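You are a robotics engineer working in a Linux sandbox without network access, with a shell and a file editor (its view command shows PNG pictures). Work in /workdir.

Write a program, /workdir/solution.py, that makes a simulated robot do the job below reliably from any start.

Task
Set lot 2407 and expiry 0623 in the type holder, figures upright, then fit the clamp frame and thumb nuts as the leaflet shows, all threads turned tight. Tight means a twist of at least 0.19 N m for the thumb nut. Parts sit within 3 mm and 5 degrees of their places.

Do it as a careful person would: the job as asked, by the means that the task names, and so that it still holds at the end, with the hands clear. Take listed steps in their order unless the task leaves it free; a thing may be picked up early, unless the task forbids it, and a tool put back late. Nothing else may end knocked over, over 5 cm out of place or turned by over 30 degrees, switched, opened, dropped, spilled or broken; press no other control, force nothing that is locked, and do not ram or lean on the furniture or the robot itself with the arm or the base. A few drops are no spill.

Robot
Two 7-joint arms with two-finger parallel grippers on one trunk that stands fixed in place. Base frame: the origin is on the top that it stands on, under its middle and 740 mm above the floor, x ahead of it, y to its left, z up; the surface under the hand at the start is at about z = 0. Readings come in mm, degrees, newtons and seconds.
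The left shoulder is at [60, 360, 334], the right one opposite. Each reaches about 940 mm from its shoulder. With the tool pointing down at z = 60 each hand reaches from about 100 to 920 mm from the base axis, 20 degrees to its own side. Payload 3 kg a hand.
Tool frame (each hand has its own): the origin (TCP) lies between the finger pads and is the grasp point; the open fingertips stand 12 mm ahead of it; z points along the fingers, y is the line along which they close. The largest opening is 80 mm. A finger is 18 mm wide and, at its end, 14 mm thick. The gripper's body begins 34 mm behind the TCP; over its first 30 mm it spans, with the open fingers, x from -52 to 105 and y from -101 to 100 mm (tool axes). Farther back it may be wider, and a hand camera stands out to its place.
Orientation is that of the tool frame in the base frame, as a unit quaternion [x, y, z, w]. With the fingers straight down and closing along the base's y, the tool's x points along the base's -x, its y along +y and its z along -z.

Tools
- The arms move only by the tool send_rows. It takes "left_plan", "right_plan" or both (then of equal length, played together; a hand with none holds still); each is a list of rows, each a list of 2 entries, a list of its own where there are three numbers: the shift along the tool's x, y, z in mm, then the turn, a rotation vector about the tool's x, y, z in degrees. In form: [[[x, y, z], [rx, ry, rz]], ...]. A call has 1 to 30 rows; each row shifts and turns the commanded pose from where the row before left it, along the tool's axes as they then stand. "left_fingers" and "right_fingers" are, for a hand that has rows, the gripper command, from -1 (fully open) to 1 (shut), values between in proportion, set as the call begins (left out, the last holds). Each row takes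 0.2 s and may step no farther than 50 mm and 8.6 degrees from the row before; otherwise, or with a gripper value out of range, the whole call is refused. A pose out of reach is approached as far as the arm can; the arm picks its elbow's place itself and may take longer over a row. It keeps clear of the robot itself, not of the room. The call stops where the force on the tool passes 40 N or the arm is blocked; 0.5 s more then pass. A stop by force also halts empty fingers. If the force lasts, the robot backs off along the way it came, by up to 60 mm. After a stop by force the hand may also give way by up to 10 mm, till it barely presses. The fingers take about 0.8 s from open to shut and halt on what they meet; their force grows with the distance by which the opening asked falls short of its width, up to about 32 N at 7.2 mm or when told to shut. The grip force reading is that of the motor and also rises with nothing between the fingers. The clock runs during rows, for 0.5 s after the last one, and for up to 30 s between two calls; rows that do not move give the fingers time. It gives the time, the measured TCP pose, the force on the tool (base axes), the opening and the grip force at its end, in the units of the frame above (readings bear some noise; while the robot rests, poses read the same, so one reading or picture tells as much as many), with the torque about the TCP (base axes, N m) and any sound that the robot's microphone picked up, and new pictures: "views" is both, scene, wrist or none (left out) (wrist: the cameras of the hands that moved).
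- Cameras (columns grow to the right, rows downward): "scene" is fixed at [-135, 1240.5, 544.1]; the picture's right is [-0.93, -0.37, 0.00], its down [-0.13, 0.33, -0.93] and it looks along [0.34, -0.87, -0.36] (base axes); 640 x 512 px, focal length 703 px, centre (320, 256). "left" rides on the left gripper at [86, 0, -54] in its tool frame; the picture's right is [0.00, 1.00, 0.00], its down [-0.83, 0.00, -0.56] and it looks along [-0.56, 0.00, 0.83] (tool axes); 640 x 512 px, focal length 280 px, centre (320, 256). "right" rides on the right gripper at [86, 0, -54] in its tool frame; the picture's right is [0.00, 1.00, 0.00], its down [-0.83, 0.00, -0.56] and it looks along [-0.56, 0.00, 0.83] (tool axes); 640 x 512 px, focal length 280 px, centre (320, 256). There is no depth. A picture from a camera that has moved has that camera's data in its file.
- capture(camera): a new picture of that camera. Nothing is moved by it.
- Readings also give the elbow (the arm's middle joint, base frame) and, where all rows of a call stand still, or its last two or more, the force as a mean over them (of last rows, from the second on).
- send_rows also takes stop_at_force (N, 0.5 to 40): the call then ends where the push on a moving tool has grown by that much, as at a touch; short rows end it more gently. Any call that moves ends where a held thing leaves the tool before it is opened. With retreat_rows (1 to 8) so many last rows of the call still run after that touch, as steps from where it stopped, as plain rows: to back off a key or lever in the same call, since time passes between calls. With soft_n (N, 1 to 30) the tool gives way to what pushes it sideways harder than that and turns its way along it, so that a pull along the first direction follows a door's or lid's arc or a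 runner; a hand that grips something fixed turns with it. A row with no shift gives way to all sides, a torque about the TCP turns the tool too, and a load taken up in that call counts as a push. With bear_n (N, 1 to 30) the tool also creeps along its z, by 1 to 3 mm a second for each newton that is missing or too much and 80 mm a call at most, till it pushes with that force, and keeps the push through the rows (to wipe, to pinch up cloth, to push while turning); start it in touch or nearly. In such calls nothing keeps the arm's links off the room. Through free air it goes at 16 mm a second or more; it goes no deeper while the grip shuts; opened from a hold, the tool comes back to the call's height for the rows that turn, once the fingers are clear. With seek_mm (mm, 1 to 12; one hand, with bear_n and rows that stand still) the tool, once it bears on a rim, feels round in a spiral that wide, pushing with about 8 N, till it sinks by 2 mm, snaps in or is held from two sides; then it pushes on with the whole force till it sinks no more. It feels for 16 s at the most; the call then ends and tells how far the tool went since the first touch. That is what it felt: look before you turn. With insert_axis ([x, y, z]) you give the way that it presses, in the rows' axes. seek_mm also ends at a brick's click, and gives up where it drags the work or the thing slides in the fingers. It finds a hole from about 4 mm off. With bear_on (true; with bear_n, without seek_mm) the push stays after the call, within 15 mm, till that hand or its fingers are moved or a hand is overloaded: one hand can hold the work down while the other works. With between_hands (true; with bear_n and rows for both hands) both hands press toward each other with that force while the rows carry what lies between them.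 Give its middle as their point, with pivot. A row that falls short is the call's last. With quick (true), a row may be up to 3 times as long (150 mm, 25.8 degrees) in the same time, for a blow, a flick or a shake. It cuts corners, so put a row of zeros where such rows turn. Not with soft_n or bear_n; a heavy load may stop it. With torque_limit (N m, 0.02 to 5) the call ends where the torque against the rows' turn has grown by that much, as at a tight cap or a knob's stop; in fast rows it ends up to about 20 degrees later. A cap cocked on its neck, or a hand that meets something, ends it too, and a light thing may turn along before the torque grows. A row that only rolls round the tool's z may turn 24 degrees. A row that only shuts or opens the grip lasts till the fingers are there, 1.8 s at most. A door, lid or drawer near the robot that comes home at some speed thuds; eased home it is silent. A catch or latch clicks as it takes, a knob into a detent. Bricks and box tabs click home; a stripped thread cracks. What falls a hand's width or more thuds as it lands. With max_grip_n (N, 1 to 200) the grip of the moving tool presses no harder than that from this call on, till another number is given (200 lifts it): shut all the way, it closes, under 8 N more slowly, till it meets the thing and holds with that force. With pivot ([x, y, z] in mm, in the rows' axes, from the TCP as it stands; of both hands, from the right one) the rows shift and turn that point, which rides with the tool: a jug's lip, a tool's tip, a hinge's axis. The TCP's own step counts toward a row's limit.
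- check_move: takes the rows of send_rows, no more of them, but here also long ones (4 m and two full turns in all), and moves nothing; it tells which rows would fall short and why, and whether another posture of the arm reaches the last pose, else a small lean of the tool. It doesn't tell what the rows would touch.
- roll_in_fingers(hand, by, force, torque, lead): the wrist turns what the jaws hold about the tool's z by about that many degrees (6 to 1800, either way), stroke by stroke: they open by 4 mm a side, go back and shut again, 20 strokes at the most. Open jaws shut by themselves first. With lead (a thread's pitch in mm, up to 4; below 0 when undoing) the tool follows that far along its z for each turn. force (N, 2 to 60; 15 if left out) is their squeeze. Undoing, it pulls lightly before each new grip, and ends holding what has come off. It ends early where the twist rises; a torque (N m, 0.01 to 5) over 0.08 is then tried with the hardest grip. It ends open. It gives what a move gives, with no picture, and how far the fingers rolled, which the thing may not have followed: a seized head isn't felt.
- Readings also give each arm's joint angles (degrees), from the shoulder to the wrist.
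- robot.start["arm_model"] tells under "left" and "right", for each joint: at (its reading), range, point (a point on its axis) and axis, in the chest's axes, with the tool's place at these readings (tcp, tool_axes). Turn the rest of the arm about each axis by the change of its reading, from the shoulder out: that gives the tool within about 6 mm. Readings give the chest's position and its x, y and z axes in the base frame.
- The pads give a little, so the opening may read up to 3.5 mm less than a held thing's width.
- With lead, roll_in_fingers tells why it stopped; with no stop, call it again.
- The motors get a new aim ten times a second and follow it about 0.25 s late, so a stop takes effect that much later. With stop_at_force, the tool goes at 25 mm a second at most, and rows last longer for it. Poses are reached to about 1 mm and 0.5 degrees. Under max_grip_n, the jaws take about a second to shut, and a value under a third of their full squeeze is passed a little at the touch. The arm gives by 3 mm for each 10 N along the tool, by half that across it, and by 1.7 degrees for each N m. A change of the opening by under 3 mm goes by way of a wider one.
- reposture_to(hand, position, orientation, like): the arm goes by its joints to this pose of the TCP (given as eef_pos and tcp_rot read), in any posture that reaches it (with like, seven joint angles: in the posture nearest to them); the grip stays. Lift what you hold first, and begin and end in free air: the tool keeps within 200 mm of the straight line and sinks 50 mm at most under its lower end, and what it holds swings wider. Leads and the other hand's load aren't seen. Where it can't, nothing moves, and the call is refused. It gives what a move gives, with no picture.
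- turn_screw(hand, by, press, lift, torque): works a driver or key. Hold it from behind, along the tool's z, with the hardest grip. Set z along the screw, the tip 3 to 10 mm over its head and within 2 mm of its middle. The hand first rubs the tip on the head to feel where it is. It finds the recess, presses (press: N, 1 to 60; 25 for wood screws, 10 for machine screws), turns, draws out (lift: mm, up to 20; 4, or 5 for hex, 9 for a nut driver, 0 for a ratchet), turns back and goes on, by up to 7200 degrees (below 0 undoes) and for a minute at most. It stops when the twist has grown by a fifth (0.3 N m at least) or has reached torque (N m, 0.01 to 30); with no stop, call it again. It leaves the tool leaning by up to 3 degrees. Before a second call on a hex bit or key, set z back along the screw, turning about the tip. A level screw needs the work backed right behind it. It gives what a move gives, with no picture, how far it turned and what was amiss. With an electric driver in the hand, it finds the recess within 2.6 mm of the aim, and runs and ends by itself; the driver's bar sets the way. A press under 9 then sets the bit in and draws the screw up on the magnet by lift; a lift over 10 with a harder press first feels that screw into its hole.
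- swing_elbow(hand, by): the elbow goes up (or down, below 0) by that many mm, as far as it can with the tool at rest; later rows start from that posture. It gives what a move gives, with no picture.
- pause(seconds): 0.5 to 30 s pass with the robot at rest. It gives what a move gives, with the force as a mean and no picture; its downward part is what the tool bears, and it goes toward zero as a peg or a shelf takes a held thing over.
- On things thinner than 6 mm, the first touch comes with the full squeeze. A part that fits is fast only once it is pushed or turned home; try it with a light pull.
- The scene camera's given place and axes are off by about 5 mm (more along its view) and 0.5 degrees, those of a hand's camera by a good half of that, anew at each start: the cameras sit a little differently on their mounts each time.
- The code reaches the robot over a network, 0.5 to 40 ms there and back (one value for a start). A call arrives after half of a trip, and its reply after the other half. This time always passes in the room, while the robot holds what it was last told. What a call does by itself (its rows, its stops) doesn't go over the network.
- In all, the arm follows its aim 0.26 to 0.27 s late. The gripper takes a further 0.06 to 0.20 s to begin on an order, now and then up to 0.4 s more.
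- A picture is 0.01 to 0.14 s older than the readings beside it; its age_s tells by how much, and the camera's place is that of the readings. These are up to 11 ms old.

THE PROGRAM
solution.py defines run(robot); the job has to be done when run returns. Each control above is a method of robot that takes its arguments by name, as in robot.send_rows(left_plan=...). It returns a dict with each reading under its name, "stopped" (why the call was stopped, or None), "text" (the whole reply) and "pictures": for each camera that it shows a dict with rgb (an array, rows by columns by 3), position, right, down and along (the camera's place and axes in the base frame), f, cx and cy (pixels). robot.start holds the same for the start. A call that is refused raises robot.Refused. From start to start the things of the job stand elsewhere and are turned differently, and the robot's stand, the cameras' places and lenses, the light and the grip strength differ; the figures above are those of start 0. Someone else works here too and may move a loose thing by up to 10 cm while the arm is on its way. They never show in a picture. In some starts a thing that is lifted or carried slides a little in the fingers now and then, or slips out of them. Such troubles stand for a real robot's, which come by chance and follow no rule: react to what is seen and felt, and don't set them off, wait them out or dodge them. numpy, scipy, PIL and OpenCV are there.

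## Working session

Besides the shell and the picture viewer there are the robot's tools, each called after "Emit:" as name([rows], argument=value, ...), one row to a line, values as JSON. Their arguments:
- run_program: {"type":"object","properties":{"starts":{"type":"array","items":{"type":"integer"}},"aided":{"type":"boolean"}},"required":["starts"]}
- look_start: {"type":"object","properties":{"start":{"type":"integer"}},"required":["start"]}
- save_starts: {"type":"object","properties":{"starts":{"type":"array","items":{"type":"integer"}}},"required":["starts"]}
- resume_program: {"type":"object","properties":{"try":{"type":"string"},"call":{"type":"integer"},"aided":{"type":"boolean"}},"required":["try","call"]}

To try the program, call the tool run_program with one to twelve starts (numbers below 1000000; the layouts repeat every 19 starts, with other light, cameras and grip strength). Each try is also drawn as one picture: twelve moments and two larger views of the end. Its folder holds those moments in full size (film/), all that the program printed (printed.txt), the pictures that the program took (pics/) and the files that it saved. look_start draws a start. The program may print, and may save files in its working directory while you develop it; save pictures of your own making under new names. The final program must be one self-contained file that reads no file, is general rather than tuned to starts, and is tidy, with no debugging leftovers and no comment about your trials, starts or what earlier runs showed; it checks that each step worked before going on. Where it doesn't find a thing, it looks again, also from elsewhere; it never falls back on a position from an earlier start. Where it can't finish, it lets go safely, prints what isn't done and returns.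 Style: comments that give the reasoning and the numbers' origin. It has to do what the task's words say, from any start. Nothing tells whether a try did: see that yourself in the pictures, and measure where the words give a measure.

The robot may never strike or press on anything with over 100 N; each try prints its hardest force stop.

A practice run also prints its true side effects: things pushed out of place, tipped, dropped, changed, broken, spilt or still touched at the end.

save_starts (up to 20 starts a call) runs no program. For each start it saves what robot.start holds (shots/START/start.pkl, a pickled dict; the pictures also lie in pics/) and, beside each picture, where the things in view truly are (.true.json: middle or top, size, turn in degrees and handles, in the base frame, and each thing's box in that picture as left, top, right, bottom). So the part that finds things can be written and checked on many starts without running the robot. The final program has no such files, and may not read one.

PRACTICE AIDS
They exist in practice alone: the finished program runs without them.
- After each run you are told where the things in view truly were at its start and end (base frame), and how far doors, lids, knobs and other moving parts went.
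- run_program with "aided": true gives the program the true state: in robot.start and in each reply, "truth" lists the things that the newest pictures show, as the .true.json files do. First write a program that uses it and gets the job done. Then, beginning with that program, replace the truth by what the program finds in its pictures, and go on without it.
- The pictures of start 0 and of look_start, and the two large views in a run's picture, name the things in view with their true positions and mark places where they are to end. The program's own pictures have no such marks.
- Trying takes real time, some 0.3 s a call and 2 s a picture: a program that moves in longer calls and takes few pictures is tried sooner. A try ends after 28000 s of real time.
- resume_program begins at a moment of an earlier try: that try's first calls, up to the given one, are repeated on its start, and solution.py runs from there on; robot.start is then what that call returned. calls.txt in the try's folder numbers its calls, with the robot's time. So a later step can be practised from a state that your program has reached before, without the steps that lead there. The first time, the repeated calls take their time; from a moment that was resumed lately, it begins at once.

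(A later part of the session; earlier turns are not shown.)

```bash
cd /workdir && ls && wc -l src/*.py dev/*.py && cat build.sh && cat src/00_head.py src/10_geometry.py src/20_arms.py
```

```text
build.sh
dev
pics
runs
shots
show_truth.py
solution.py
src
start0
    11 src/00_head.py
   158 src/10_geometry.py
   128 src/20_arms.py
    79 src/30_view.py
    42 src/35_parts.py
   136 src/40_finding.py
   165 src/45_types.py
    41 src/48_nuts.py
   212 src/50_scene.py
   260 src/60_rig.py
    52 src/70_grips.py
   329 src/80_job.py
    29 dev/calib.py
    21 dev/cmp.py
   286 dev/core.py
    37 dev/debug.py
    25 dev/dv.py
    10 dev/ed.py
    12 dev/exp1.py
    16 dev/exp2.py
    48 dev/fit_holder.py
    50 dev/gather.py
    26 dev/layouts.py
    40 dev/lib0.py
    41 dev/meas.py
    11 dev/mont.py
    25 dev/probe.py
    18 dev/vis0.py
  2308 total
#!/bin/bash
cd /workdir; if [ -n "$1" ]; then cat src/*.py dev/debug.py dev/$1.py > solution.py; else cat src/*.py > solution.py; fi; python -c "compile(open('solution.py').read(),'s','exec')"
"""Set lot 2407 and expiry 0623 in the type holder, fit the clamp frame and tighten the thumb nuts."""

from itertools import product

import cv2
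import numpy as np
from numpy.linalg import norm
from scipy import ndimage
from scipy.optimize import least_squares
from scipy.spatial.transform import Rotation

# ---------------------------------------------------------------------------
# Geometry. Millimetres and degrees, in the base frame unless said otherwise.
# ---------------------------------------------------------------------------

X, Y, Z = np.eye(3)


def vec(*values):
    return np.array(values, float)


def rot(axis, degrees):
    """Rotation matrices about a coordinate axis (0, 1, 2); takes arrays of angles."""
    a = np.radians(np.asarray(degrees, float))
    i, j, k = axis, (axis + 1) % 3, (axis + 2) % 3
    R = np.zeros(a.shape + (3, 3))
    R[..., i, i] = 1
    R[..., j, j] = R[..., k, k] = np.cos(a)
    R[..., k, j] = np.sin(a)
    R[..., j, k] = -np.sin(a)
    return R


def turn(rotvec):
    return Rotation.from_rotvec(rotvec, degrees=True).as_matrix()


def rotvec(R):
    return Rotation.from_matrix(R).as_rotvec(degrees=True)


def apply(R, v):
    return (R @ np.asarray(v, float)[..., None])[..., 0]


def flip(R):
    return np.swapaxes(R, -1, -2)


def wrap(degrees):
    return (degrees + 180) % 360 - 180


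def unit(v):
    return v / np.maximum(norm(v, axis=-1, keepdims=True), 1e-9)


def heading(v):
    return np.degrees(np.arctan2(v[1], v[0]))


def angle_between(a, b):
    return np.degrees(np.arccos(np.clip(unit(a) @ unit(b), -1, 1)))


def down(yaw, lean=0):
    """Tool pointing down. Yaw 0 closes along the base's y; a positive lean lifts the camera."""
    return rot(2, yaw) @ np.diag([-1.0, 1.0, -1.0]) @ rot(1, lean)


class Pose:
    """A place and an orientation; a @ b chains them, a(points) carries points."""

    def __init__(self, p, R=None):
        self.p = np.array(p, float)
        self.R = np.eye(3) if R is None else np.array(R, float)

    def __matmul__(self, other):
        return Pose(self(other.p), self.R @ other.R)

    def __call__(self, points):
        return np.asarray(points, float) @ self.R.T + self.p

    def inverse(self):
        return Pose(-self.R.T @ self.p, self.R.T)

    def shifted(self, by):
        return Pose(self.p + by, self.R)

    def nudged(self, step):
        """Shifted by step[:3] and turned about its own origin by step[3:], in base axes."""
        return Pose(self.p + step[:3], turn(step[3:]) @ self.R)

    @property
    def yaw(self):
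        return heading(self.R[:, 0])


def flat_pose(x, y, z, yaw):
    return Pose((x, y, z), rot(2, yaw))


class Boxes:
    """A set of oriented boxes: centres c, axes R and half sizes h."""

    def __init__(self, c, R, h):
        self.c, self.R, self.h = c, R, h

    @staticmethod
    def spanning(*spans):
        """From rows of (x0, x1, y0, y1, z0, z1)."""
        s = np.array(spans, float).reshape(-1, 3, 2)
        return Boxes(s.mean(2), np.tile(np.eye(3), (len(s), 1, 1)), abs(s[..., 1] - s[..., 0]) / 2)

    @staticmethod
    def join(sets):
        return Boxes(*(np.concatenate([getattr(b, k) for b in sets]) for k in 'cRh'))

    def at(self, pose):
        return Boxes(pose(self.c), pose.R @ self.R, self.h)

    def corners(self):
        signs = np.array(list(product((-1, 1), repeat=3)))
        return (self.c[:, None] + (signs * self.h[:, None]) @ flip(self.R)).reshape(-1, 3)

    def distance(self, points):
        """Signed distance of points (..., 3) to each box: (..., boxes)."""
        d = abs(np.einsum('...bi,bij->...bj', points[..., None, :] - self.c, self.R)) - self.h
        return norm(np.maximum(d, 0), axis=-1) + np.minimum(d.max(-1), 0)

    def gap(self, p, R, other, reach=40.0):
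        """Least gap, up to reach, between `other` and these boxes carried to each of n poses.

        The widest of the 15 separating axes of two boxes never overstates their distance.
        """
        c = p[:, None] + self.c @ flip(R)
        n, a, b = np.nonzero(other.distance(c) - norm(self.h, axis=1)[:, None] < reach)
        A, B = flip(R[n] @ self.R[a]), flip(other.R[b])
        axes = np.concatenate([A, B, np.cross(A[:, :, None], B[:, None]).reshape(-1, 9, 3)], 1)
        length = norm(axes, axis=-1)
        apart = (abs(apply(axes, c[n, a] - other.c[b])) - apply(abs(axes @ flip(A)), self.h[a])
                 - apply(abs(axes @ flip(B)), other.h[b]))
        apart = np.where(length > 1e-3, apart / np.maximum(length, 1e-3), -np.inf)
        least = np.full(len(p), reach)
        np.minimum.at(least, n, apart.max(1, initial=-np.inf))
        return least

    def near(self, point, reach):
        keep = self.distance(point) < reach
        return Boxes(self.c[keep], self.R[keep], self.h[keep])

    def grown(self, by):
        return Boxes(self.c, self.R, self.h + by)

    def depth(self, start, directions):
        """How many times its direction each ray from one point goes before it meets a box."""
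        o = np.einsum('bi,bij->bj', start - self.c, self.R)
        d = np.einsum('ni,bij->nbj', directions, self.R)
        d = np.where(abs(d) < 1e-9, 1e-9, d)
        t0, t1 = (-self.h - o) / d, (self.h - o) / d
        enter, leave = np.minimum(t0, t1).max(-1), np.maximum(t0, t1).min(-1)
        return np.where((enter < leave) & (leave > 0), enter, np.inf).min(1, initial=np.inf)

    def blocks(self, start, ends):
        """Whether the sight lines from one point to each of `ends` pass through any box."""
        return self.depth(start, ends - start) < 1


# ---------------------------------------------------------------------------
# The arms: kinematics and what they take up.
# ---------------------------------------------------------------------------

HANDS = ('left', 'right')
SIDE = {'left': 1.0, 'right': -1.0}

# Link lengths and joint ranges are those of robot.start["arm_model"]. They are written for the
# right arm; in its joint readings the left arm is the mirror image.
SHOULDER = vec(60, -360, 334)
UPPER_ARM, FOREARM, WRIST_TO_TCP = vec(82.5, 0, 316), vec(-82.5, 0, 384), vec(-88, 0, 207)
JOINT_LOW = vec(-164, -99, -164, 6, -164, -33, -209)
JOINT_HIGH = vec(164, 99, 164, 174, 164, 179, 119)
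# Leaning back with the hand 600 mm up, an idle arm leaves the whole table to the other one.
PARKED = vec(20, -42, 0, 118, 0, 84, 20)

FINGERTIP = 12.0  # the fingertips stand this far ahead of the TCP
FINGER_HALF_WIDTH = 9.0
OPEN = 80.0

# The camera mast between the arms, as balls (centre, radius), sized by where check_move halts.
MAST = [((-27, 0, z), 40) for z in (20, 45, 70, 95)] + [((-62, 0, z), 24) for z in range(140, 1100, 40)]
# The robot itself refuses to come nearer than about 30 mm to its own body.
SELF_GAP, SELF_GAP_EASY = 22.0, 55.0


def mirror(hand):
    return np.diag([1.0, -SIDE[hand], 1.0])


def hand_boxes(opening):
    """The gripper in its tool frame: the data sheet's spans, split up where the hand is hollow."""
    spans = [(-32, 32, -101, 101, -100, -34),  # palm
             (-52, -32, -101, 101, -70, -41),  # its back
             (72, 88, -18, 18, -80, -46),  # camera, in two steps as it sits aslant
             (72, 105, -18, 18, -80, -55),
             (32, 80, -12, 12, -100, -58),  # camera stalk
             (-46, 46, -46, 46, -150, -100)]  # flange
    for s in (-1, 1):
        inner = s * opening / 2
        spans += [(-9, 9, inner, inner + 14 * s, -2, FINGERTIP),
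                  (-10, 10, inner, inner + 20 * s, -16, -2),
                  (-11, 11, inner, inner + 27 * s, -34, -16)]
    return Boxes.spanning(*spans)


# Balls round the links: (link, centre in that link's frame, radius), from the base outward.
LINK_BALLS = ([(0, (0, 0, z), 73) for z in (-314, -274, -234)] + [(0, (-80, 0, -290), 85)]
              + [(0, (0, 0, z), 68) for z in (-190, -140, -90)]
              + [(1, (0, y, 0), 68) for y in (-65, 0, 65)]
              + [(2, c, 64) for c in ((0, 0, 110), (0, 0, 190), (30, 0, 270))]
              + [(3, (0, y, 0), 62) for y in (-55, 55)]
              + [(3, (-82.5, 0, z), 62) for z in (90, 160)]
              + [(4, (0, 0, -140), 68), (4, (0, 0, -70), 72), (4, (0, 0, 0), 72)]
              + [(5, (-88, 0, z), 54) for z in (-10, 50)])
BALL_RADII = vec(*(r for _, _, r in LINK_BALLS))
LOWER_BALLS = np.array([link <= 2 for link, _, _ in LINK_BALLS])
MOVING_BALLS = np.array([link >= 2 for link, _, _ in LINK_BALLS])
WRIST_BALLS = np.array([link >= 4 for link, _, _ in LINK_BALLS])


def forward(hand, q):
    """TCP places, tool orientations and link ball centres for joint readings (..., 7)."""
    R1 = rot(2, q[..., 0])
    R2 = R1 @ rot(1, q[..., 1]) @ rot(2, q[..., 2])
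    elbow = SHOULDER + apply(R2, UPPER_ARM)
    R3 = R2 @ rot(1, q[..., 3])
    wrist = elbow + apply(R3, FOREARM)
    R4 = R3 @ rot(2, q[..., 4])
    R5 = R4 @ rot(1, q[..., 5])
    links = [(SHOULDER, np.broadcast_to(np.eye(3), R1.shape)), (SHOULDER, R1), (SHOULDER, R2),
             (elbow, R3), (wrist, R4), (wrist, R5)]
    balls = np.stack([links[k][0] + apply(links[k][1], c) for k, c, _ in LINK_BALLS], -2)
    M = mirror(hand)
    return (wrist + apply(R5, WRIST_TO_TCP)) @ M, M @ R5 @ rot(2, q[..., 6]) @ M, balls @ M


def postures(hand, pose):
    """The joint readings that reach a tool pose, in closed form for every 2 degrees of joint 7."""
    M = mirror(hand)
    j7 = np.arange(JOINT_LOW[6] + 2, JOINT_HIGH[6] - 1, 2)
    R5 = M @ pose.R @ M @ rot(2, -j7)
    reach = M @ pose.p - apply(R5, WRIST_TO_TCP) - SHOULDER
    # The distance from shoulder to wrist fixes the elbow's bend.
    cosine = ((reach ** 2).sum(1) - UPPER_ARM @ UPPER_ARM - FOREARM @ FOREARM) / (2 * norm(UPPER_ARM) * norm(FOREARM))
    j4 = np.degrees(np.arccos(np.clip(cosine, -1, 1))) + angle_between(UPPER_ARM, FOREARM)
    # The same line, seen from the forearm and from the wrist, fixes joints 5 and 6.
    seen3, seen5 = apply(rot(1, -j4), UPPER_ARM) + FOREARM, apply(flip(R5), reach)
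    ratio = seen3[:, 2] / np.hypot(seen5[:, 0], seen5[:, 2])
    found = []
    for branch in (-1, 1):
        j6 = wrap(np.degrees(branch * np.arccos(np.clip(ratio, -1, 1)) - np.arctan2(seen5[:, 0], seen5[:, 2])))
        j5 = wrap(heading(seen3.T) - heading(apply(rot(1, j6), seen5).T))
        R2 = R5 @ rot(1, -j6) @ rot(2, -j5) @ rot(1, -j4)
        for s in (-1, 1):
            j1, j3 = heading(s * R2[:, :2, 2].T), heading((-s * R2[:, 2, 0], s * R2[:, 2, 1]))
            j2 = s * np.degrees(np.arccos(np.clip(R2[:, 2, 2], -1, 1)))
            found.append(np.stack([j1, j2, j3, j4, j5, j6, j7], 1)[(abs(cosine) < 1) & (abs(ratio) < 1)])
    q = np.concatenate(found)
    return q[((q > JOINT_LOW + 2) & (q < JOINT_HIGH - 2)).all(1)]


def strain(q):
    """How awkward postures are: near a joint's end, nearly stretched, or swung far round."""
    room = np.minimum(q - JOINT_LOW, JOINT_HIGH - q) / vec(25, 25, 25, 10, 25, 20, 20)
    return (3 * (np.maximum(1 - room, 0) ** 2).sum(-1) + (np.maximum(55 - q[..., 3], 0) / 15) ** 2
            + 0.5 * ((q[..., [0, 2, 4]] / 100) ** 2).sum(-1))


def self_gap(hand, q, other_q):
    """Least gap of an arm, in n postures, to its own lower links, the mast and the other arm."""
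    p, R, balls = forward(hand, q)
    other_p, _, other_balls = forward(other_hand(hand), other_q)
    fixed = np.vstack([other_balls, other_p, [c for c, _ in MAST]])
    fixed_radii = np.concatenate([BALL_RADII, [120], [r for _, r in MAST]])
    lower, lower_radii = balls[:, LOWER_BALLS], BALL_RADII[LOWER_BALLS]
    gaps = [norm(balls[:, MOVING_BALLS, None] - fixed, axis=-1) - BALL_RADII[MOVING_BALLS, None] - fixed_radii,
            norm(balls[:, WRIST_BALLS, None] - lower[:, None], axis=-1) - BALL_RADII[WRIST_BALLS, None] - lower_radii]
    gripper = hand_boxes(30)
    for centres, radii in ((fixed, fixed_radii), (lower, lower_radii)):
        gaps.append(gripper.distance((centres - p[:, None]) @ R) - radii[:, None])
    return np.min([g.min((1, 2)) for g in gaps], 0)


def other_hand(hand):
    return 'left' if hand == 'right' else 'right'
```

```bash
cd /workdir && cat src/60_rig.py src/70_grips.py
```

```text
# ---------------------------------------------------------------------------
# Moving the arms. One arm works at a time while the other is parked.
# ---------------------------------------------------------------------------

STILL = [[0, 0, 0], [0, 0, 0]]
TRAVEL_GAP = 18.0  # kept between a travelling hand or its load and the things on the table


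class Trouble(Exception):
    """A step did not work; the caller looks again and tries anew."""


class Rig:
    def __init__(self, robot, room):
        self.robot, self.reading = robot, robot.start
        self.room = room  # returns the boxes of everything on the table
        self.mounts = {hand: NOMINAL_MOUNT for hand in HANDS}
        # Rows add to the commanded pose, and the measured one scatters round that by 0.5 mm.
        # Correcting from the measured pose would double the scatter, so the commands are tallied.
        self.aims = {hand: self.pose(hand) for hand in HANDS}
        self.active = None
        self.load = None  # boxes of what the active hand holds, in its tool frame

    # Readings

    def pose(self, hand):
        return Pose(self.reading[f'{hand}_eef_pos'], Rotation.from_quat(self.reading[f'{hand}_tcp_rot']).as_matrix())

    def joints(self, hand):
        return np.array(self.reading[f'{hand}_joint angles'], float)

    def opening(self, hand):
        return float(self.reading[f'{hand}_finger_gap'])

    def call(self, control, arm, **arguments):
        """Runs a control that moves one arm; returns why it was stopped, or None."""
        try:
            self.reading = getattr(self.robot, control)(**arguments)
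        except self.robot.Refused as refusal:
            raise Trouble(f'{control} was refused: {refusal}') from None
        self.aims[arm] = self.pose(arm)
        return self.reading['stopped']

    def expect(self, hand, aim):
        if norm(aim.p - self.pose(hand).p) < 3 and norm(rotvec(aim.R.T @ self.pose(hand).R)) < 2:
            self.aims[hand] = aim

    # Straight moves

    def send(self, hand, rows, opening=None, **options):
        if opening is not None:
            options[f'{hand}_fingers'] = float(np.clip(1 - 2 * opening / OPEN, -1, 1))
        aim = self.aims[hand]
        for shift, spin in rows:
            aim = aim @ Pose(shift, turn(spin))
        stopped = self.call('send_rows', hand, **{f'{hand}_plan': rows}, **options)
        if not stopped and 'bear_n' not in options:
            self.expect(hand, aim)
        return stopped

    @staticmethod
    def rows(start, goal, step, turn_step=6.0):
        """Equal rows that take the tool straight from start to goal."""
        shift, spin = goal.p - start.p, rotvec(start.R.T @ goal.R)
        n = max(1, int(np.ceil(max(norm(shift) / step, norm(spin) / turn_step))))
        return [[(shift @ start.R @ turn(spin * i / n) / n).tolist(), (spin / n).tolist()] for i in range(n)]

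    def line(self, hand, goal, step=20.0, **options):
        """Moves straight to goal by `step` a row; returns why it was stopped, or None."""
        rows = self.rows(self.aims[hand], goal, step)
        for i in range(0, len(rows), 30):
            stopped = self.send(hand, rows[i:i + 30], **options)
            if stopped:
                return stopped
        return None

    def feel(self, hand, goal, last, force):
        """Goes straight to goal, the last millimetres slowly and only till the push grows by `force`.

        A stop takes effect 0.25 s late: at 1.25 mm a row that is 1.5 mm, or 5 N more.
        """
        way = self.aims[hand].p - goal.p
        if norm(way) > last + 2:
            stopped = self.line(hand, goal.shifted(last * unit(way)), 8)
            if stopped:
                raise Trouble(stopped)
        return self.line(hand, goal, 1.25, stop_at_force=force)

    def passable(self, hand, goals):
        """Whether the robot says it can follow straight lines through these poses."""
        poses = [self.pose(hand)] + goals
        rows = [self.rows(a, b, 4000, 360)[0] for a, b in zip(poses, poses[1:])]
        return 'fall short' not in self.robot.check_move(**{f'{hand}_plan': rows})['text']

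    def set_fingers(self, hand, opening, **options):
        # Still rows give the fingers their 0.8 s for the full stroke and up to 0.4 s to begin.
        rows = 3 + int(abs(opening - self.opening(hand)) / 20)
        return self.send(hand, [STILL] * rows, opening, **options)

    def photograph(self, hand):
        """A picture with the arm at rest, so that it belongs to the pose read beside it."""
        self.send(hand, [STILL] * 2, views='wrist')
        return View(self.reading['pictures'][hand], hand, self.pose(hand), self.opening(hand), self.mounts)

    # Choosing postures

    def outline(self, opening):
        """The gripper with whatever it holds."""
        return Boxes.join([hand_boxes(opening)] + ([self.load] if self.load else []))

    @staticmethod
    def link_gap(hand, q, room):
        balls = forward(hand, q)[2][:, MOVING_BALLS]
        return (room.distance(balls).min(-1) - BALL_RADII[MOVING_BALLS]).min(1)

    def posture_for(self, hand, poses, near=None):
        """(cost, joints) of the best posture at the first pose that leads on through the others."""
        room, onward, q = self.room(), None, None
        for pose in reversed(poses):
            later, q = q, postures(hand, pose)
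            if not len(q):
                return None
            q = q[np.argsort(strain(q))[:90]]
            gap = self_gap(hand, q, PARKED)
            cost = strain(q) + 3 * (np.maximum(SELF_GAP_EASY - gap, 0) / (SELF_GAP_EASY - SELF_GAP)) ** 2
            if onward is not None:
                change = abs(q[:, None] - later).max(-1)
                cost = cost + np.where(change < 35, onward + (change / 25) ** 2, np.inf).min(1)
            keep = (gap > SELF_GAP) & (self.link_gap(hand, q, room) > 3) & np.isfinite(cost)
            if not keep.any():
                return None
            q, onward = q[keep], cost[keep]
        cost = onward / len(poses)
        if near is not None:
            cost = cost + abs(q - near) @ vec(1, 1, 1, 1, 1, 1, 0.4) / 500
        return cost.min(), q[cost.argmin()]

    def effort(self, hand, poses):
        """Like posture_for, but counting the way there from where the arms are now."""
        found = self.posture_for(hand, poses, self.joints(hand) if hand == self.active else PARKED)
        return found and (found[0] + 0.4 * (hand != self.active), found[1])

    # Travelling by the joints

    def sweep_is_clear(self, hand, q0, q1, room):
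        t = np.linspace(0, 1, 3 + int(abs(q1 - q0).max() / 5))[:, None]
        q = q0 + t * (q1 - q0)
        p, R, _ = forward(hand, q)
        along = unit(p[-1] - p[0])
        nearest = p[0] + np.clip((p - p[0]) @ along, 0, norm(p[-1] - p[0]))[:, None] * along
        # reposture_to takes a way of its own once the tool strays 200 mm or sinks 50 mm.
        if norm(p - nearest, axis=1).max() > 160 or p[:, 2].min() < min(p[0, 2], p[-1, 2]) - 35:
            return False
        for gaps, wanted in ((self.outline(self.opening(hand)).gap(p, R, room), TRAVEL_GAP),
                             (self.link_gap(hand, q, room), TRAVEL_GAP),
                             (self_gap(hand, q, self.joints(other_hand(hand))), 40.0)):
            if gaps.min() < min(wanted, gaps[0] - 1, gaps[-1] - 1):
                return False
        return True

    def route(self, hand, q0, q1, room, depth=3):
        """Postures that lead from q0 to q1, by way of the open air over the table's middle."""
        if self.sweep_is_clear(hand, q0, q1, room):
            return [q1]
        middle = (q0 + q1) / 2
        p, R, _ = forward(hand, middle)
        hub = vec(340, 130 * SIDE[hand], 340)
        for share in (0.2, 0.5, 1.0)[:3 * (depth > 0)]:
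            via = Pose(p + share * (hub - p), R)
            q = postures(hand, via)
            if not len(q) or self.outline(self.opening(hand)).gap(via.p[None], R[None], room)[0] < TRAVEL_GAP:
                continue
            q = q[np.argsort(norm(q - middle, axis=1) + 20 * strain(q))[:25]]
            q = q[self_gap(hand, q, self.joints(other_hand(hand))) > 42]
            first = len(q) and self.route(hand, q0, q[0], room, depth - 1)
            second = first and self.route(hand, q[0], q1, room, depth - 1)
            if second:
                return first + second
        return None

    def travel(self, hand, goal, parking=False):
        """Takes an arm to a posture, after parking the other arm."""
        if self.active not in (None, hand):
            self.travel(self.active, PARKED, parking=True)
        self.active = hand
        way = self.route(hand, self.joints(hand), goal, self.room())
        if not way:
            raise Trouble('no clear way for the arm')
        for q in way:
            self.hop(hand, q)
        if parking:
            self.active = None

    def hop(self, hand, q, splits=3):
        """One sweep of the joints. A refused sweep is halved, till a straight line is much the same."""
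        p, R, _ = forward(hand, q)
        try:
            stopped = self.call('reposture_to', hand, hand=hand, position=p.tolist(),
                                orientation=Rotation.from_matrix(R).as_quat().tolist(), like=q.tolist())
            self.expect(hand, Pose(p, R))
        except Trouble:
            here = self.pose(hand)
            if norm(p - here.p) > 90 or norm(rotvec(here.R.T @ R)) > 45:
                if not splits:
                    raise
                self.hop(hand, (self.joints(hand) + q) / 2, splits - 1)
                return self.hop(hand, q, splits - 1)
            if not self.passable(hand, [Pose(p, R)]):
                raise
            stopped = self.line(hand, Pose(p, R), 30)
        if stopped:
            raise Trouble(stopped)

    def withdraw(self):
        """From the start poses, which may be just over the leaflet: up and back, then park."""
        for hand in HANDS:
            start = self.pose(hand)
            self.line(hand, Pose((start.p[0] - 40, start.p[1], max(start.p[2], 340) + 60), start.R), 40)
        for hand in HANDS:
            self.travel(hand, PARKED, parking=True)

    # Looking

    def look(self, target, distance, wish, hands=HANDS, opening=OPEN):
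        """Photographs a point from the reachable camera pose that best suits wish(yaw, lean, sight).

        wish gives a cost, or None to rule the pose out. Returns None where there is no such pose.
        """
        room, options = self.room(), []
        for yaw, lean in product(range(-180, 180, 15), (-20, -10, 0, 10, 20, 34, 45)):
            camera = Pose((0, 0, 0), down(yaw, lean)) @ NOMINAL_MOUNT
            sight = camera.R[:, 2]
            cost = wish(yaw, lean, sight)
            if cost is not None:
                options.append((cost, Pose(target - distance * sight - camera.p, down(yaw, lean))))
        options.sort(key=lambda option: option[0])
        gaps = hand_boxes(opening).gap(np.array([o.p for _, o in options]), np.array([o.R for _, o in options]), room)
        found = []
        for (cost, pose), gap in zip(options, gaps):
            if len(found) >= 8 or found and cost > min(f[0] for f in found):
                break
            if gap > TRAVEL_GAP:
                efforts = [(self.effort(hand, [pose]), hand) for hand in hands]
                found += [(cost + e[0], hand, e[1]) for e, hand in efforts if e]
        for _, hand, q in sorted(found, key=lambda f: f[0])[:4]:
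            try:
                self.travel(hand, q)
                if abs(self.opening(hand) - opening) > 3:
                    self.set_fingers(hand, opening)
                return self.photograph(hand)
            except Trouble:
                continue
        return None


def facing(yaw_wanted, lean_wanted):
    """A wish for Rig.look: this way of holding the hand, or the nearest that can be had."""
    return lambda yaw, lean, sight: abs(wrap(yaw - yaw_wanted)) / 25 + abs(lean - lean_wanted) / 12


# ---------------------------------------------------------------------------
# Ways to hold a part.
# ---------------------------------------------------------------------------

# Pairs of opposite faces: a pose midway between them with y across, their half sizes along that
# pose's x and z, their distance, and how far down its z the fingertips may go. The first pair is
# the one by which the part is fitted. Across a type's head the tips must stay off its shoulders.
FACES = {
    'type': [(flat_pose(0, 0, 19, 90), vec(7, 7), 16.0, -5.5), (flat_pose(0, 0, 15, 0), vec(8, 11), 14.0, -np.inf)],
    'nut': [(flat_pose(0, 0, 12.5, yaw), vec(3, 5.5), 26.0, -8.0) for yaw in range(0, 180, 15)],
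    'frame': [(flat_pose(0, 0, 4, 90), vec(9, 4), 36.0, -np.inf)],
}
PAD = np.array([(x, 0, z) for x in np.arange(-8, 9, 2) for z in np.arange(-5, 12, 2)], float)  # 18 mm square
PAD_MIDDLE = PAD.mean(0)
TIP_CORNERS = np.array([(s * FINGER_HALF_WIDTH, 0, FINGERTIP) for s in (-1, 1)])
FLOOR_GAP = 1.5  # between the gripper and what a part rests on


class Grip:
    def __init__(self, tool, centre, width, cost):
        self.tool = tool  # the tool's pose in the part's frame
        self.centre = centre  # the point between the gripped faces, likewise
        self.width, self.cost = width, cost


def grips(kind, poses, fitting):
    """Grips that suit a part resting in each of these poses; for fitting, only those straight from above."""
    found = []
    floors = [SHAPES[kind].at(pose).corners()[:, 2].min() for pose in poses]
    offsets = np.array([(x, 0, z) for x in np.arange(-14, 14.1, 1) for z in np.arange(-14, 14.1, 0.5)])
    for face, half, width, lowest in FACES[kind][:1] if fitting and kind == 'type' else FACES[kind]:
        if any(abs(pose.R[2] @ face.R[:, 1]) > 0.14 for pose in poses):
            continue  # the fingers have to close level
        corners = hand_boxes(width + 16).corners()
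        for yaw, lean in product((0, 180), (0,) if fitting else range(-180, 180, 6)):
            R = down(yaw, lean)
            tools = [pose @ face @ Pose((0, 0, 0), R) for pose in poses]
            if any(tool.R[2, 2] > -0.45 for tool in tools):
                continue
            tcp = offsets - R @ PAD_MIDDLE
            clear = tcp[:, 2] + (TIP_CORNERS @ R[2]).min() >= lowest
            for pose, tool, floor in zip(poses, tools, floors):
                clear &= (pose @ face)(tcp)[:, 2] + (corners @ tool.R[2]).min() >= floor + FLOOR_GAP
            tcp = tcp[clear]
            touching = (abs((tcp[:, None] + PAD @ R.T)[..., ::2]) < half + 0.01).all(-1).sum(1) / half.prod()
            merit = np.minimum(touching, 1) - 0.03 * norm(offsets[clear], axis=1)
            if len(tcp) and touching[merit.argmax()] > 0.3:
                slant = max(angle_between(tool.R[:, 2], -Z) for tool in tools)
                found.append(Grip(face @ Pose(tcp[merit.argmax()], R), face.p, width, 2 * (1 - merit.max()) + slant / 40))
    return found
```

```bash
cd /workdir && cat src/80_job.py
```

```text
# ---------------------------------------------------------------------------
# The job.
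# ---------------------------------------------------------------------------

CODE = '2407' + '0623'
STAND_OFF = 55.0  # from here the camera sees a part whole, ahead of the fingertips
CARRY_HEIGHT = STUD_TOP + TRAVEL_GAP + 6  # of a carried part's underside


def backed(pose, by):
    return pose @ Pose((0, 0, -by))


class Job:
    def __init__(self, robot):
        self.scene = Scene()
        self.rig = Rig(robot, self.scene.room)
        self.searches = 0
        self.held = None  # (part, grip, the part's pose in the tool frame)

    @property
    def hand(self):
        return self.rig.active

    # Finding things

    def look(self, target, distance, wish, hands=HANDS):
        view = self.rig.look(target, distance, wish, hands)
        return [view] if view else []

    def photograph(self):
        return self.scene.prepare(self.rig.photograph(self.hand))

    def overview(self, places):
        """Pictures from 285 mm, where a pixel is a millimetre; places are (x, y, lean) of the left half."""
        views = []
        for hand in sorted(HANDS, key=lambda hand: hand != self.hand):
            for x, y, lean in places:
                views += self.look(vec(x, SIDE[hand] * y, 0), 285, facing(0, lean), (hand,))
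        return views

    def survey(self):
        scene = self.scene
        views = self.overview(OVERVIEW)
        scene.find_leaflet(views)
        for view in views:
            scene.prepare(view)
        if not scene.find_holder(views):
            raise Trouble('the type holder is not to be seen')
        self.calibrate(views)
        scene.fixed['holder'] = HOLDER.at(scene.holder)
        scene.find_board(views)
        scene.find_spares(views)
        scene.update(views)
        del scene.fixed['unknown']

    def calibrate(self, earlier):
        """Fits each camera's mount, and the holder's pose, to the pockets seen from three sides.

        The mounts are some 3 mm off the data sheet, and a type has 0.45 mm of play in its pocket.
        """
        scene, views, poses = self.scene, {}, []
        for hand in sorted(HANDS, key=lambda hand: hand != self.hand):
            views[hand] = [view for view in earlier if view.hand == hand]
            for y, yaw, lean in ((50, 0, 20), (0, -90 * SIDE[hand], 0), (-50, 180, 10)):
                views[hand] += map(scene.prepare, self.look(scene.holder((0, y, BLOCK_TOP)), 150, facing(yaw, lean), (hand,)))
            pose, self.rig.mounts[hand], quality = fit_edges(
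                views[hand], 'grey', lambda view, pose: POCKET_EDGES, scene.holder, vec(10, 10, 0.01, 0.01, 0.01, 3),
                (7, 5, 3, 1.5, 1, 1), 0.02, hand)
            if quality < 0.6:
                raise Trouble(f'the {hand} camera could not be calibrated')
            poses.append(pose)
        scene.holder = flat_pose(*(poses[0].p + poses[1].p)[:2] / 2, 0, heading(poses[0].R[:, 0] + poses[1].R[:, 0]))

    def review(self, place):
        """Looks at a place from two sides, from far enough to take in 150 mm round it."""
        views = self.look(place, 230, lambda yaw, lean, sight: abs(lean - 25) / 12)
        for first in views[:1]:
            views += self.look(place, 200, lambda yaw, lean, sight: abs(angle_between(sight, first.camera.R[:, 2]) - 35) / 8 + abs(lean - 10) / 20)
        self.scene.update([self.scene.prepare(view) for view in views])

    def search(self):
        """Goes over the whole table again, each time from other places."""
        self.searches += 1
        places = (OVERVIEW, OUTSKIRTS)[self.searches % 2 == 0]
        self.scene.update([self.scene.prepare(view) for view in self.overview(places)])

    # Planning

    def room_for(self, tool, grip, room, openings):
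        """(opening, cost) of the widest of these openings with which the hand can come in to a pose."""
        way = [backed(tool, d) for d in (0, 10, 25, 40, STAND_OFF)]
        for cost, extra in enumerate(openings):
            gaps = hand_boxes(grip.width + extra).gap(np.array([w.p for w in way]), np.array([w.R for w in way]), room)
            if gaps.min() > FLOOR_GAP - 0.6:
                return grip.width + extra, 0.7 * cost
        return None

    def pick_options(self, part, candidates):
        """(cost, hand, grip, opening, joints at the stand-off) for the grips that can be taken, best first."""
        room, options = self.scene.room(part), []
        for grip in sorted(candidates, key=lambda grip: grip.cost):
            if len(options) >= 12 and grip.cost > min(o[0] for o in options):
                break
            tool = part.pose @ grip.tool
            fits = self.room_for(tool, grip, room, (16, 10, 6))
            for hand in HANDS if fits else ():
                effort = self.rig.effort(hand, [backed(tool, STAND_OFF), tool])
                if effort:
                    options.append((grip.cost + fits[1] + effort[0], hand, grip, fits[0], effort[1]))
        return sorted(options, key=lambda option: option[0])

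    def plan_fitting(self, part, goals):
        """The best way to pick a part up and fit it in one of the goal poses with the same grip."""
        best, costs = None, {}
        if part.upright:
            for cost, hand, grip, opening, q in self.pick_options(part, grips(part.kind, [part.pose, goals[0]], True)):
                for goal in goals:
                    tool = goal @ grip.tool
                    key = hand, round(tool.yaw / 5)
                    if key not in costs:
                        costs[key] = self.rig.posture_for(hand, [backed(tool, 45), tool])
                    if costs[key] and (best is None or cost + costs[key][0] < best[0]):
                        best = (cost + costs[key][0], hand, grip, opening, q, goal)
        return best

    def plan_moving(self, part, towards):
        """The best way to pick a part up and put it down upright on a free spot, or failing that on its side."""
        for rests in RESTS_WANTED[part.kind]:
            plans = []
            for extra, rest in rests:
                for cost, hand, grip, opening, q in self.pick_options(part, grips(part.kind, [part.pose, rest], False))[:3]:
                    if not plans or extra + cost < min(plan[0] for plan in plans):
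                        place = self.plan_putting(part, hand, grip, rest, towards)
                        if place:
                            plans.append((extra + cost + place[0], hand, grip, opening, q, place[1]))
            if plans:
                return min(plans, key=lambda plan: plan[0])
        return None

    def plan_putting(self, part, hand, grip, rest, towards):
        """(cost, pose) of the best free spot and heading at which this hand can put a part down."""
        room, best, spots = self.scene.room(part), None, self.scene.free_spots(part, towards)
        for spot_cost, spot in spots:
            cost = spot_cost - spots[0][0]
            if best and cost >= best[0]:
                break
            for yaw in range(0, 360, 30):
                goal = flat_pose(*spot, yaw) @ rest
                tool = goal @ grip.tool
                found = self.room_for(tool, grip, room, (16,)) and self.rig.posture_for(hand, [backed(tool, STAND_OFF), tool])
                if found and (not best or cost + found[0] < best[0]):
                    best = (cost + found[0], goal)
        return best

    # Handling

    def pick(self, part, hand, grip, opening, q):
        rig, scene = self.rig, self.scene
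        self.trail = [part.middle]
        rig.travel(hand, q)
        rig.set_fingers(hand, opening)
        view, expected = self.photograph(), (part.figure, part.pose)
        if not scene.confirm(part, [view]):
            scene.parts.remove(part)
            raise Trouble(f'the {part.kind} is not where it was')
        if part.kind == 'type' and scene.read(part, [view]):
            if part.figure != expected[0] or part.figure != '0' and part.pose.R[:, 0] @ expected[1].R[:, 0] < 0:
                raise Trouble('the figure reads differently from close by')
            if part.pose.R[:, 0] @ expected[1].R[:, 0] < 0:
                part.pose = part.pose @ HALF_TURN
        tool = part.pose @ grip.tool
        if rig.feel(hand, tool, 18, 6) and norm(rig.pose(hand).p - tool.p) > 3:
            raise Trouble('the fingers met something on their way in')
        rig.send(hand, [STILL] * 6, 0)
        log('gripped', rig.opening(hand), rig.reading[f'{hand}_grasp_force'], tool.inverse()(rig.pose(hand).p))
        # The pads square the part up and centre it between them; along them it stays where it was.
        inside = grip.tool.inverse()
        error = (rig.pose(hand).inverse() @ part.pose)(grip.centre) - inside(grip.centre)
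        self.hold(part, grip, inside.shifted(error * (1, 0, 1)))
        self.check_grip()
        scene.parts.remove(part)
        rise = CARRY_HEIGHT - part.boxes().corners()[:, 2].min()
        rig.line(hand, rig.aims[hand].shifted(rise * Z), 12)
        self.check_grip()

    def hold(self, part, grip, inside):
        self.held = part, grip, inside
        self.rig.load = SHAPES[part.kind].at(inside)

    def check_grip(self):
        part, grip, _ = self.held
        # The pads give by up to 3.5 mm.
        if not -4.5 < self.rig.opening(self.hand) - grip.width < 1.5:
            raise Trouble(f'the {part.kind} is not in the fingers as it should be')

    def carry(self, goal, aside=0):
        """Takes the held part to over a goal pose, and looks how it sits in the fingers now."""
        rig, (part, grip, inside) = self.rig, self.held
        tool = goal @ inside.inverse()
        over = tool.shifted(aside + (CARRY_HEIGHT - SHAPES[part.kind].at(goal).corners()[:, 2].min()) * Z)
        found = rig.posture_for(self.hand, [over, tool], rig.joints(self.hand))
        if not found:
            raise Trouble('the place is out of reach')
        rig.travel(self.hand, found[1])
        self.check_grip()
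        view = self.photograph()
        leeway = np.concatenate([abs(view.tool.R) @ vec(2, 0.3, 2), abs(view.tool.R) @ vec(0.5, 4, 0.5)])
        quality, pose = self.scene.refine(part.kind, [view], view.tool @ inside, leeway)
        seen = view.tool.inverse() @ pose
        log('in hand', round(quality, 2), seen(grip.centre) - inside(grip.centre), rotvec(seen.R @ inside.R.T), rig.opening(self.hand))
        if quality > GOOD_FIT[part.kind]:
            self.hold(part, grip, seen)

    def offset(self, goal):
        """Where the held part is, in the axes of its goal pose."""
        return (goal.inverse() @ self.rig.pose(self.hand) @ self.held[2]).p

    def release(self, pose):
        rig, (part, grip, _) = self.rig, self.held
        rig.set_fingers(self.hand, grip.width + 10)
        self.held = rig.load = None
        part.pose = pose
        self.scene.parts.append(part)
        self.trail = [part.middle]
        rig.line(self.hand, backed(rig.aims[self.hand], STAND_OFF), 10)

    def put_down(self, goal):
        rig, part = self.rig, self.held[0]
        self.carry(goal)
        tool = goal @ self.held[2].inverse()
        rig.line(self.hand, tool.shifted(30 * Z), 12)
        rig.feel(self.hand, tool.shifted(-4 * Z), 12, 3)
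        log('put down', self.offset(goal))
        # Let go with a slight tilt, it rocks on to its foot.
        self.release(flat_pose(*goal.p[:2], 0, goal.yaw) if goal.R[2, 2] > 0.9 else goal)
        view = self.photograph()
        if not self.scene.confirm(part, [view]):
            raise Trouble(f'the {part.kind} is not as it was put down')
        if part.kind == 'type':
            self.scene.read(part, [view])

    def move(self, part, towards):
        plan = self.plan_moving(part, towards)
        log('move plan', part.kind, part.figure, part.middle, plan and (round(plan[0], 1), plan[1], plan[2].width, plan[5].p, [round(angle_between((p @ plan[2].tool).R[:, 2], -Z)) for p in (part.pose, plan[5])]))
        if not plan:
            raise Trouble(f'there is no way to take hold of the {part.kind}')
        self.pick(part, *plan[1:5])
        self.put_down(plan[5])

    def fetch(self, parts, goals, aside=0):
        """Brings one of the parts to over one of the goal poses, which is returned.

        Where none can be fitted as it is picked up, one is put down in the open and None is returned.
        """
        plans = [(plan, part) for part in parts for plan in [self.plan_fitting(part, goals)] if plan]
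        log('fit plans', [(round(plan[0], 1), plan[1], part.middle.round()) for plan, part in plans])
        plan, part = min(plans, key=lambda p: p[0][0] + norm(p[1].middle - goals[0].p) / 400, default=(None, parts[0]))
        if not plan:
            self.move(part, goals[0].p)
            return None
        self.pick(part, *plan[1:5])
        self.carry(plan[5], aside)
        return plan[5]

    def seat(self, goal, depth, force):
        """Lowers the held part the last `depth` mm into its place, feeling round if it lands on a rim."""
        rig, hand = self.rig, self.hand
        tool = goal @ self.held[2].inverse()
        for height in (depth + 14, depth + 3):
            rig.line(hand, tool.shifted(height * Z), 8)
        log('   at', self.offset(goal))
        rig.send(hand, [STILL] * 10, bear_n=force)
        log('   borne', self.offset(goal))
        for radius in (2.5, 4.5):
            if self.offset(goal)[2] > 3:
                rig.send(hand, [STILL] * 6, bear_n=force, seek_mm=radius)
                log('   sought', self.offset(goal))
        self.check_grip()
        if self.offset(goal)[2] > 3:
            raise Trouble(f'the {self.held[0].kind} does not go into its place')

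    # The steps of the leaflet

    def set_type(self, slot):
        scene, figure, pocket = self.scene, CODE[slot], self.scene.pocket(slot)
        types = [part for part in scene.loose('type') if part.figure == figure]
        unread = [part for part in scene.loose('type') if part.figure is None and not scene.in_board(part)]
        if not types:
            if not unread:
                self.search()
            elif unread[0].upright:
                self.review(unread[0].middle)
            else:
                self.move(unread[0], pocket.p)
            return False
        # Beside the block the held type is seen against the table, not against the types already set.
        goal = self.fetch(types, [pocket, pocket @ HALF_TURN][:1 + (figure == '0')], scene.holder.R @ vec(30, 0, 0))
        if not goal:
            return False
        part = self.held[0]
        self.seat(goal, BLOCK_TOP - POCKET_FLOOR, 8)
        self.release(goal)
        part.placed = scene.confirm(part, [self.photograph()])
        return part.placed

    def fit_frame(self):
        scene = self.scene
        seat = scene.holder.shifted(BLOCK_TOP * Z)
        goal = self.fetch(scene.loose('frame'), [seat, seat @ HALF_TURN])
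        if not goal:
            return False
        part = self.held[0]
        self.seat(goal, STUD_TOP - BLOCK_TOP, 8)
        self.release(goal)
        part.placed = scene.confirm(part, [self.photograph()])
        return part.placed


OVERVIEW = ((480, 380, 15), (480, 110, 15), (225, 70, 34), (260, 330, 34))
OUTSKIRTS = ((540, 500, 20), (330, 540, 34), (150, 540, 34), (110, 140, 25), (380, 130, 34))
# How a part is best put down, as (extra cost, pose). A tilt of 12 degrees is well short of toppling a
# type, and spares the wrist that much of the quarter turn. One that is upside down takes two goes.
RESTS_WANTED = {
    'type': [[(0, TYPE_RESTS[0])] + [(1, resting(TYPE, rot(axis, tilt), TYPE_MIDDLE)) for axis in (0, 1) for tilt in (-12, 12)],
             [(0, resting(TYPE, rot(0, tilt), TYPE_MIDDLE)) for tilt in (-90, 90)]],
    'nut': [[(0, Pose((0, 0, 0)))]],
    'frame': [[(0, Pose((0, 0, 0)))]],
}
```

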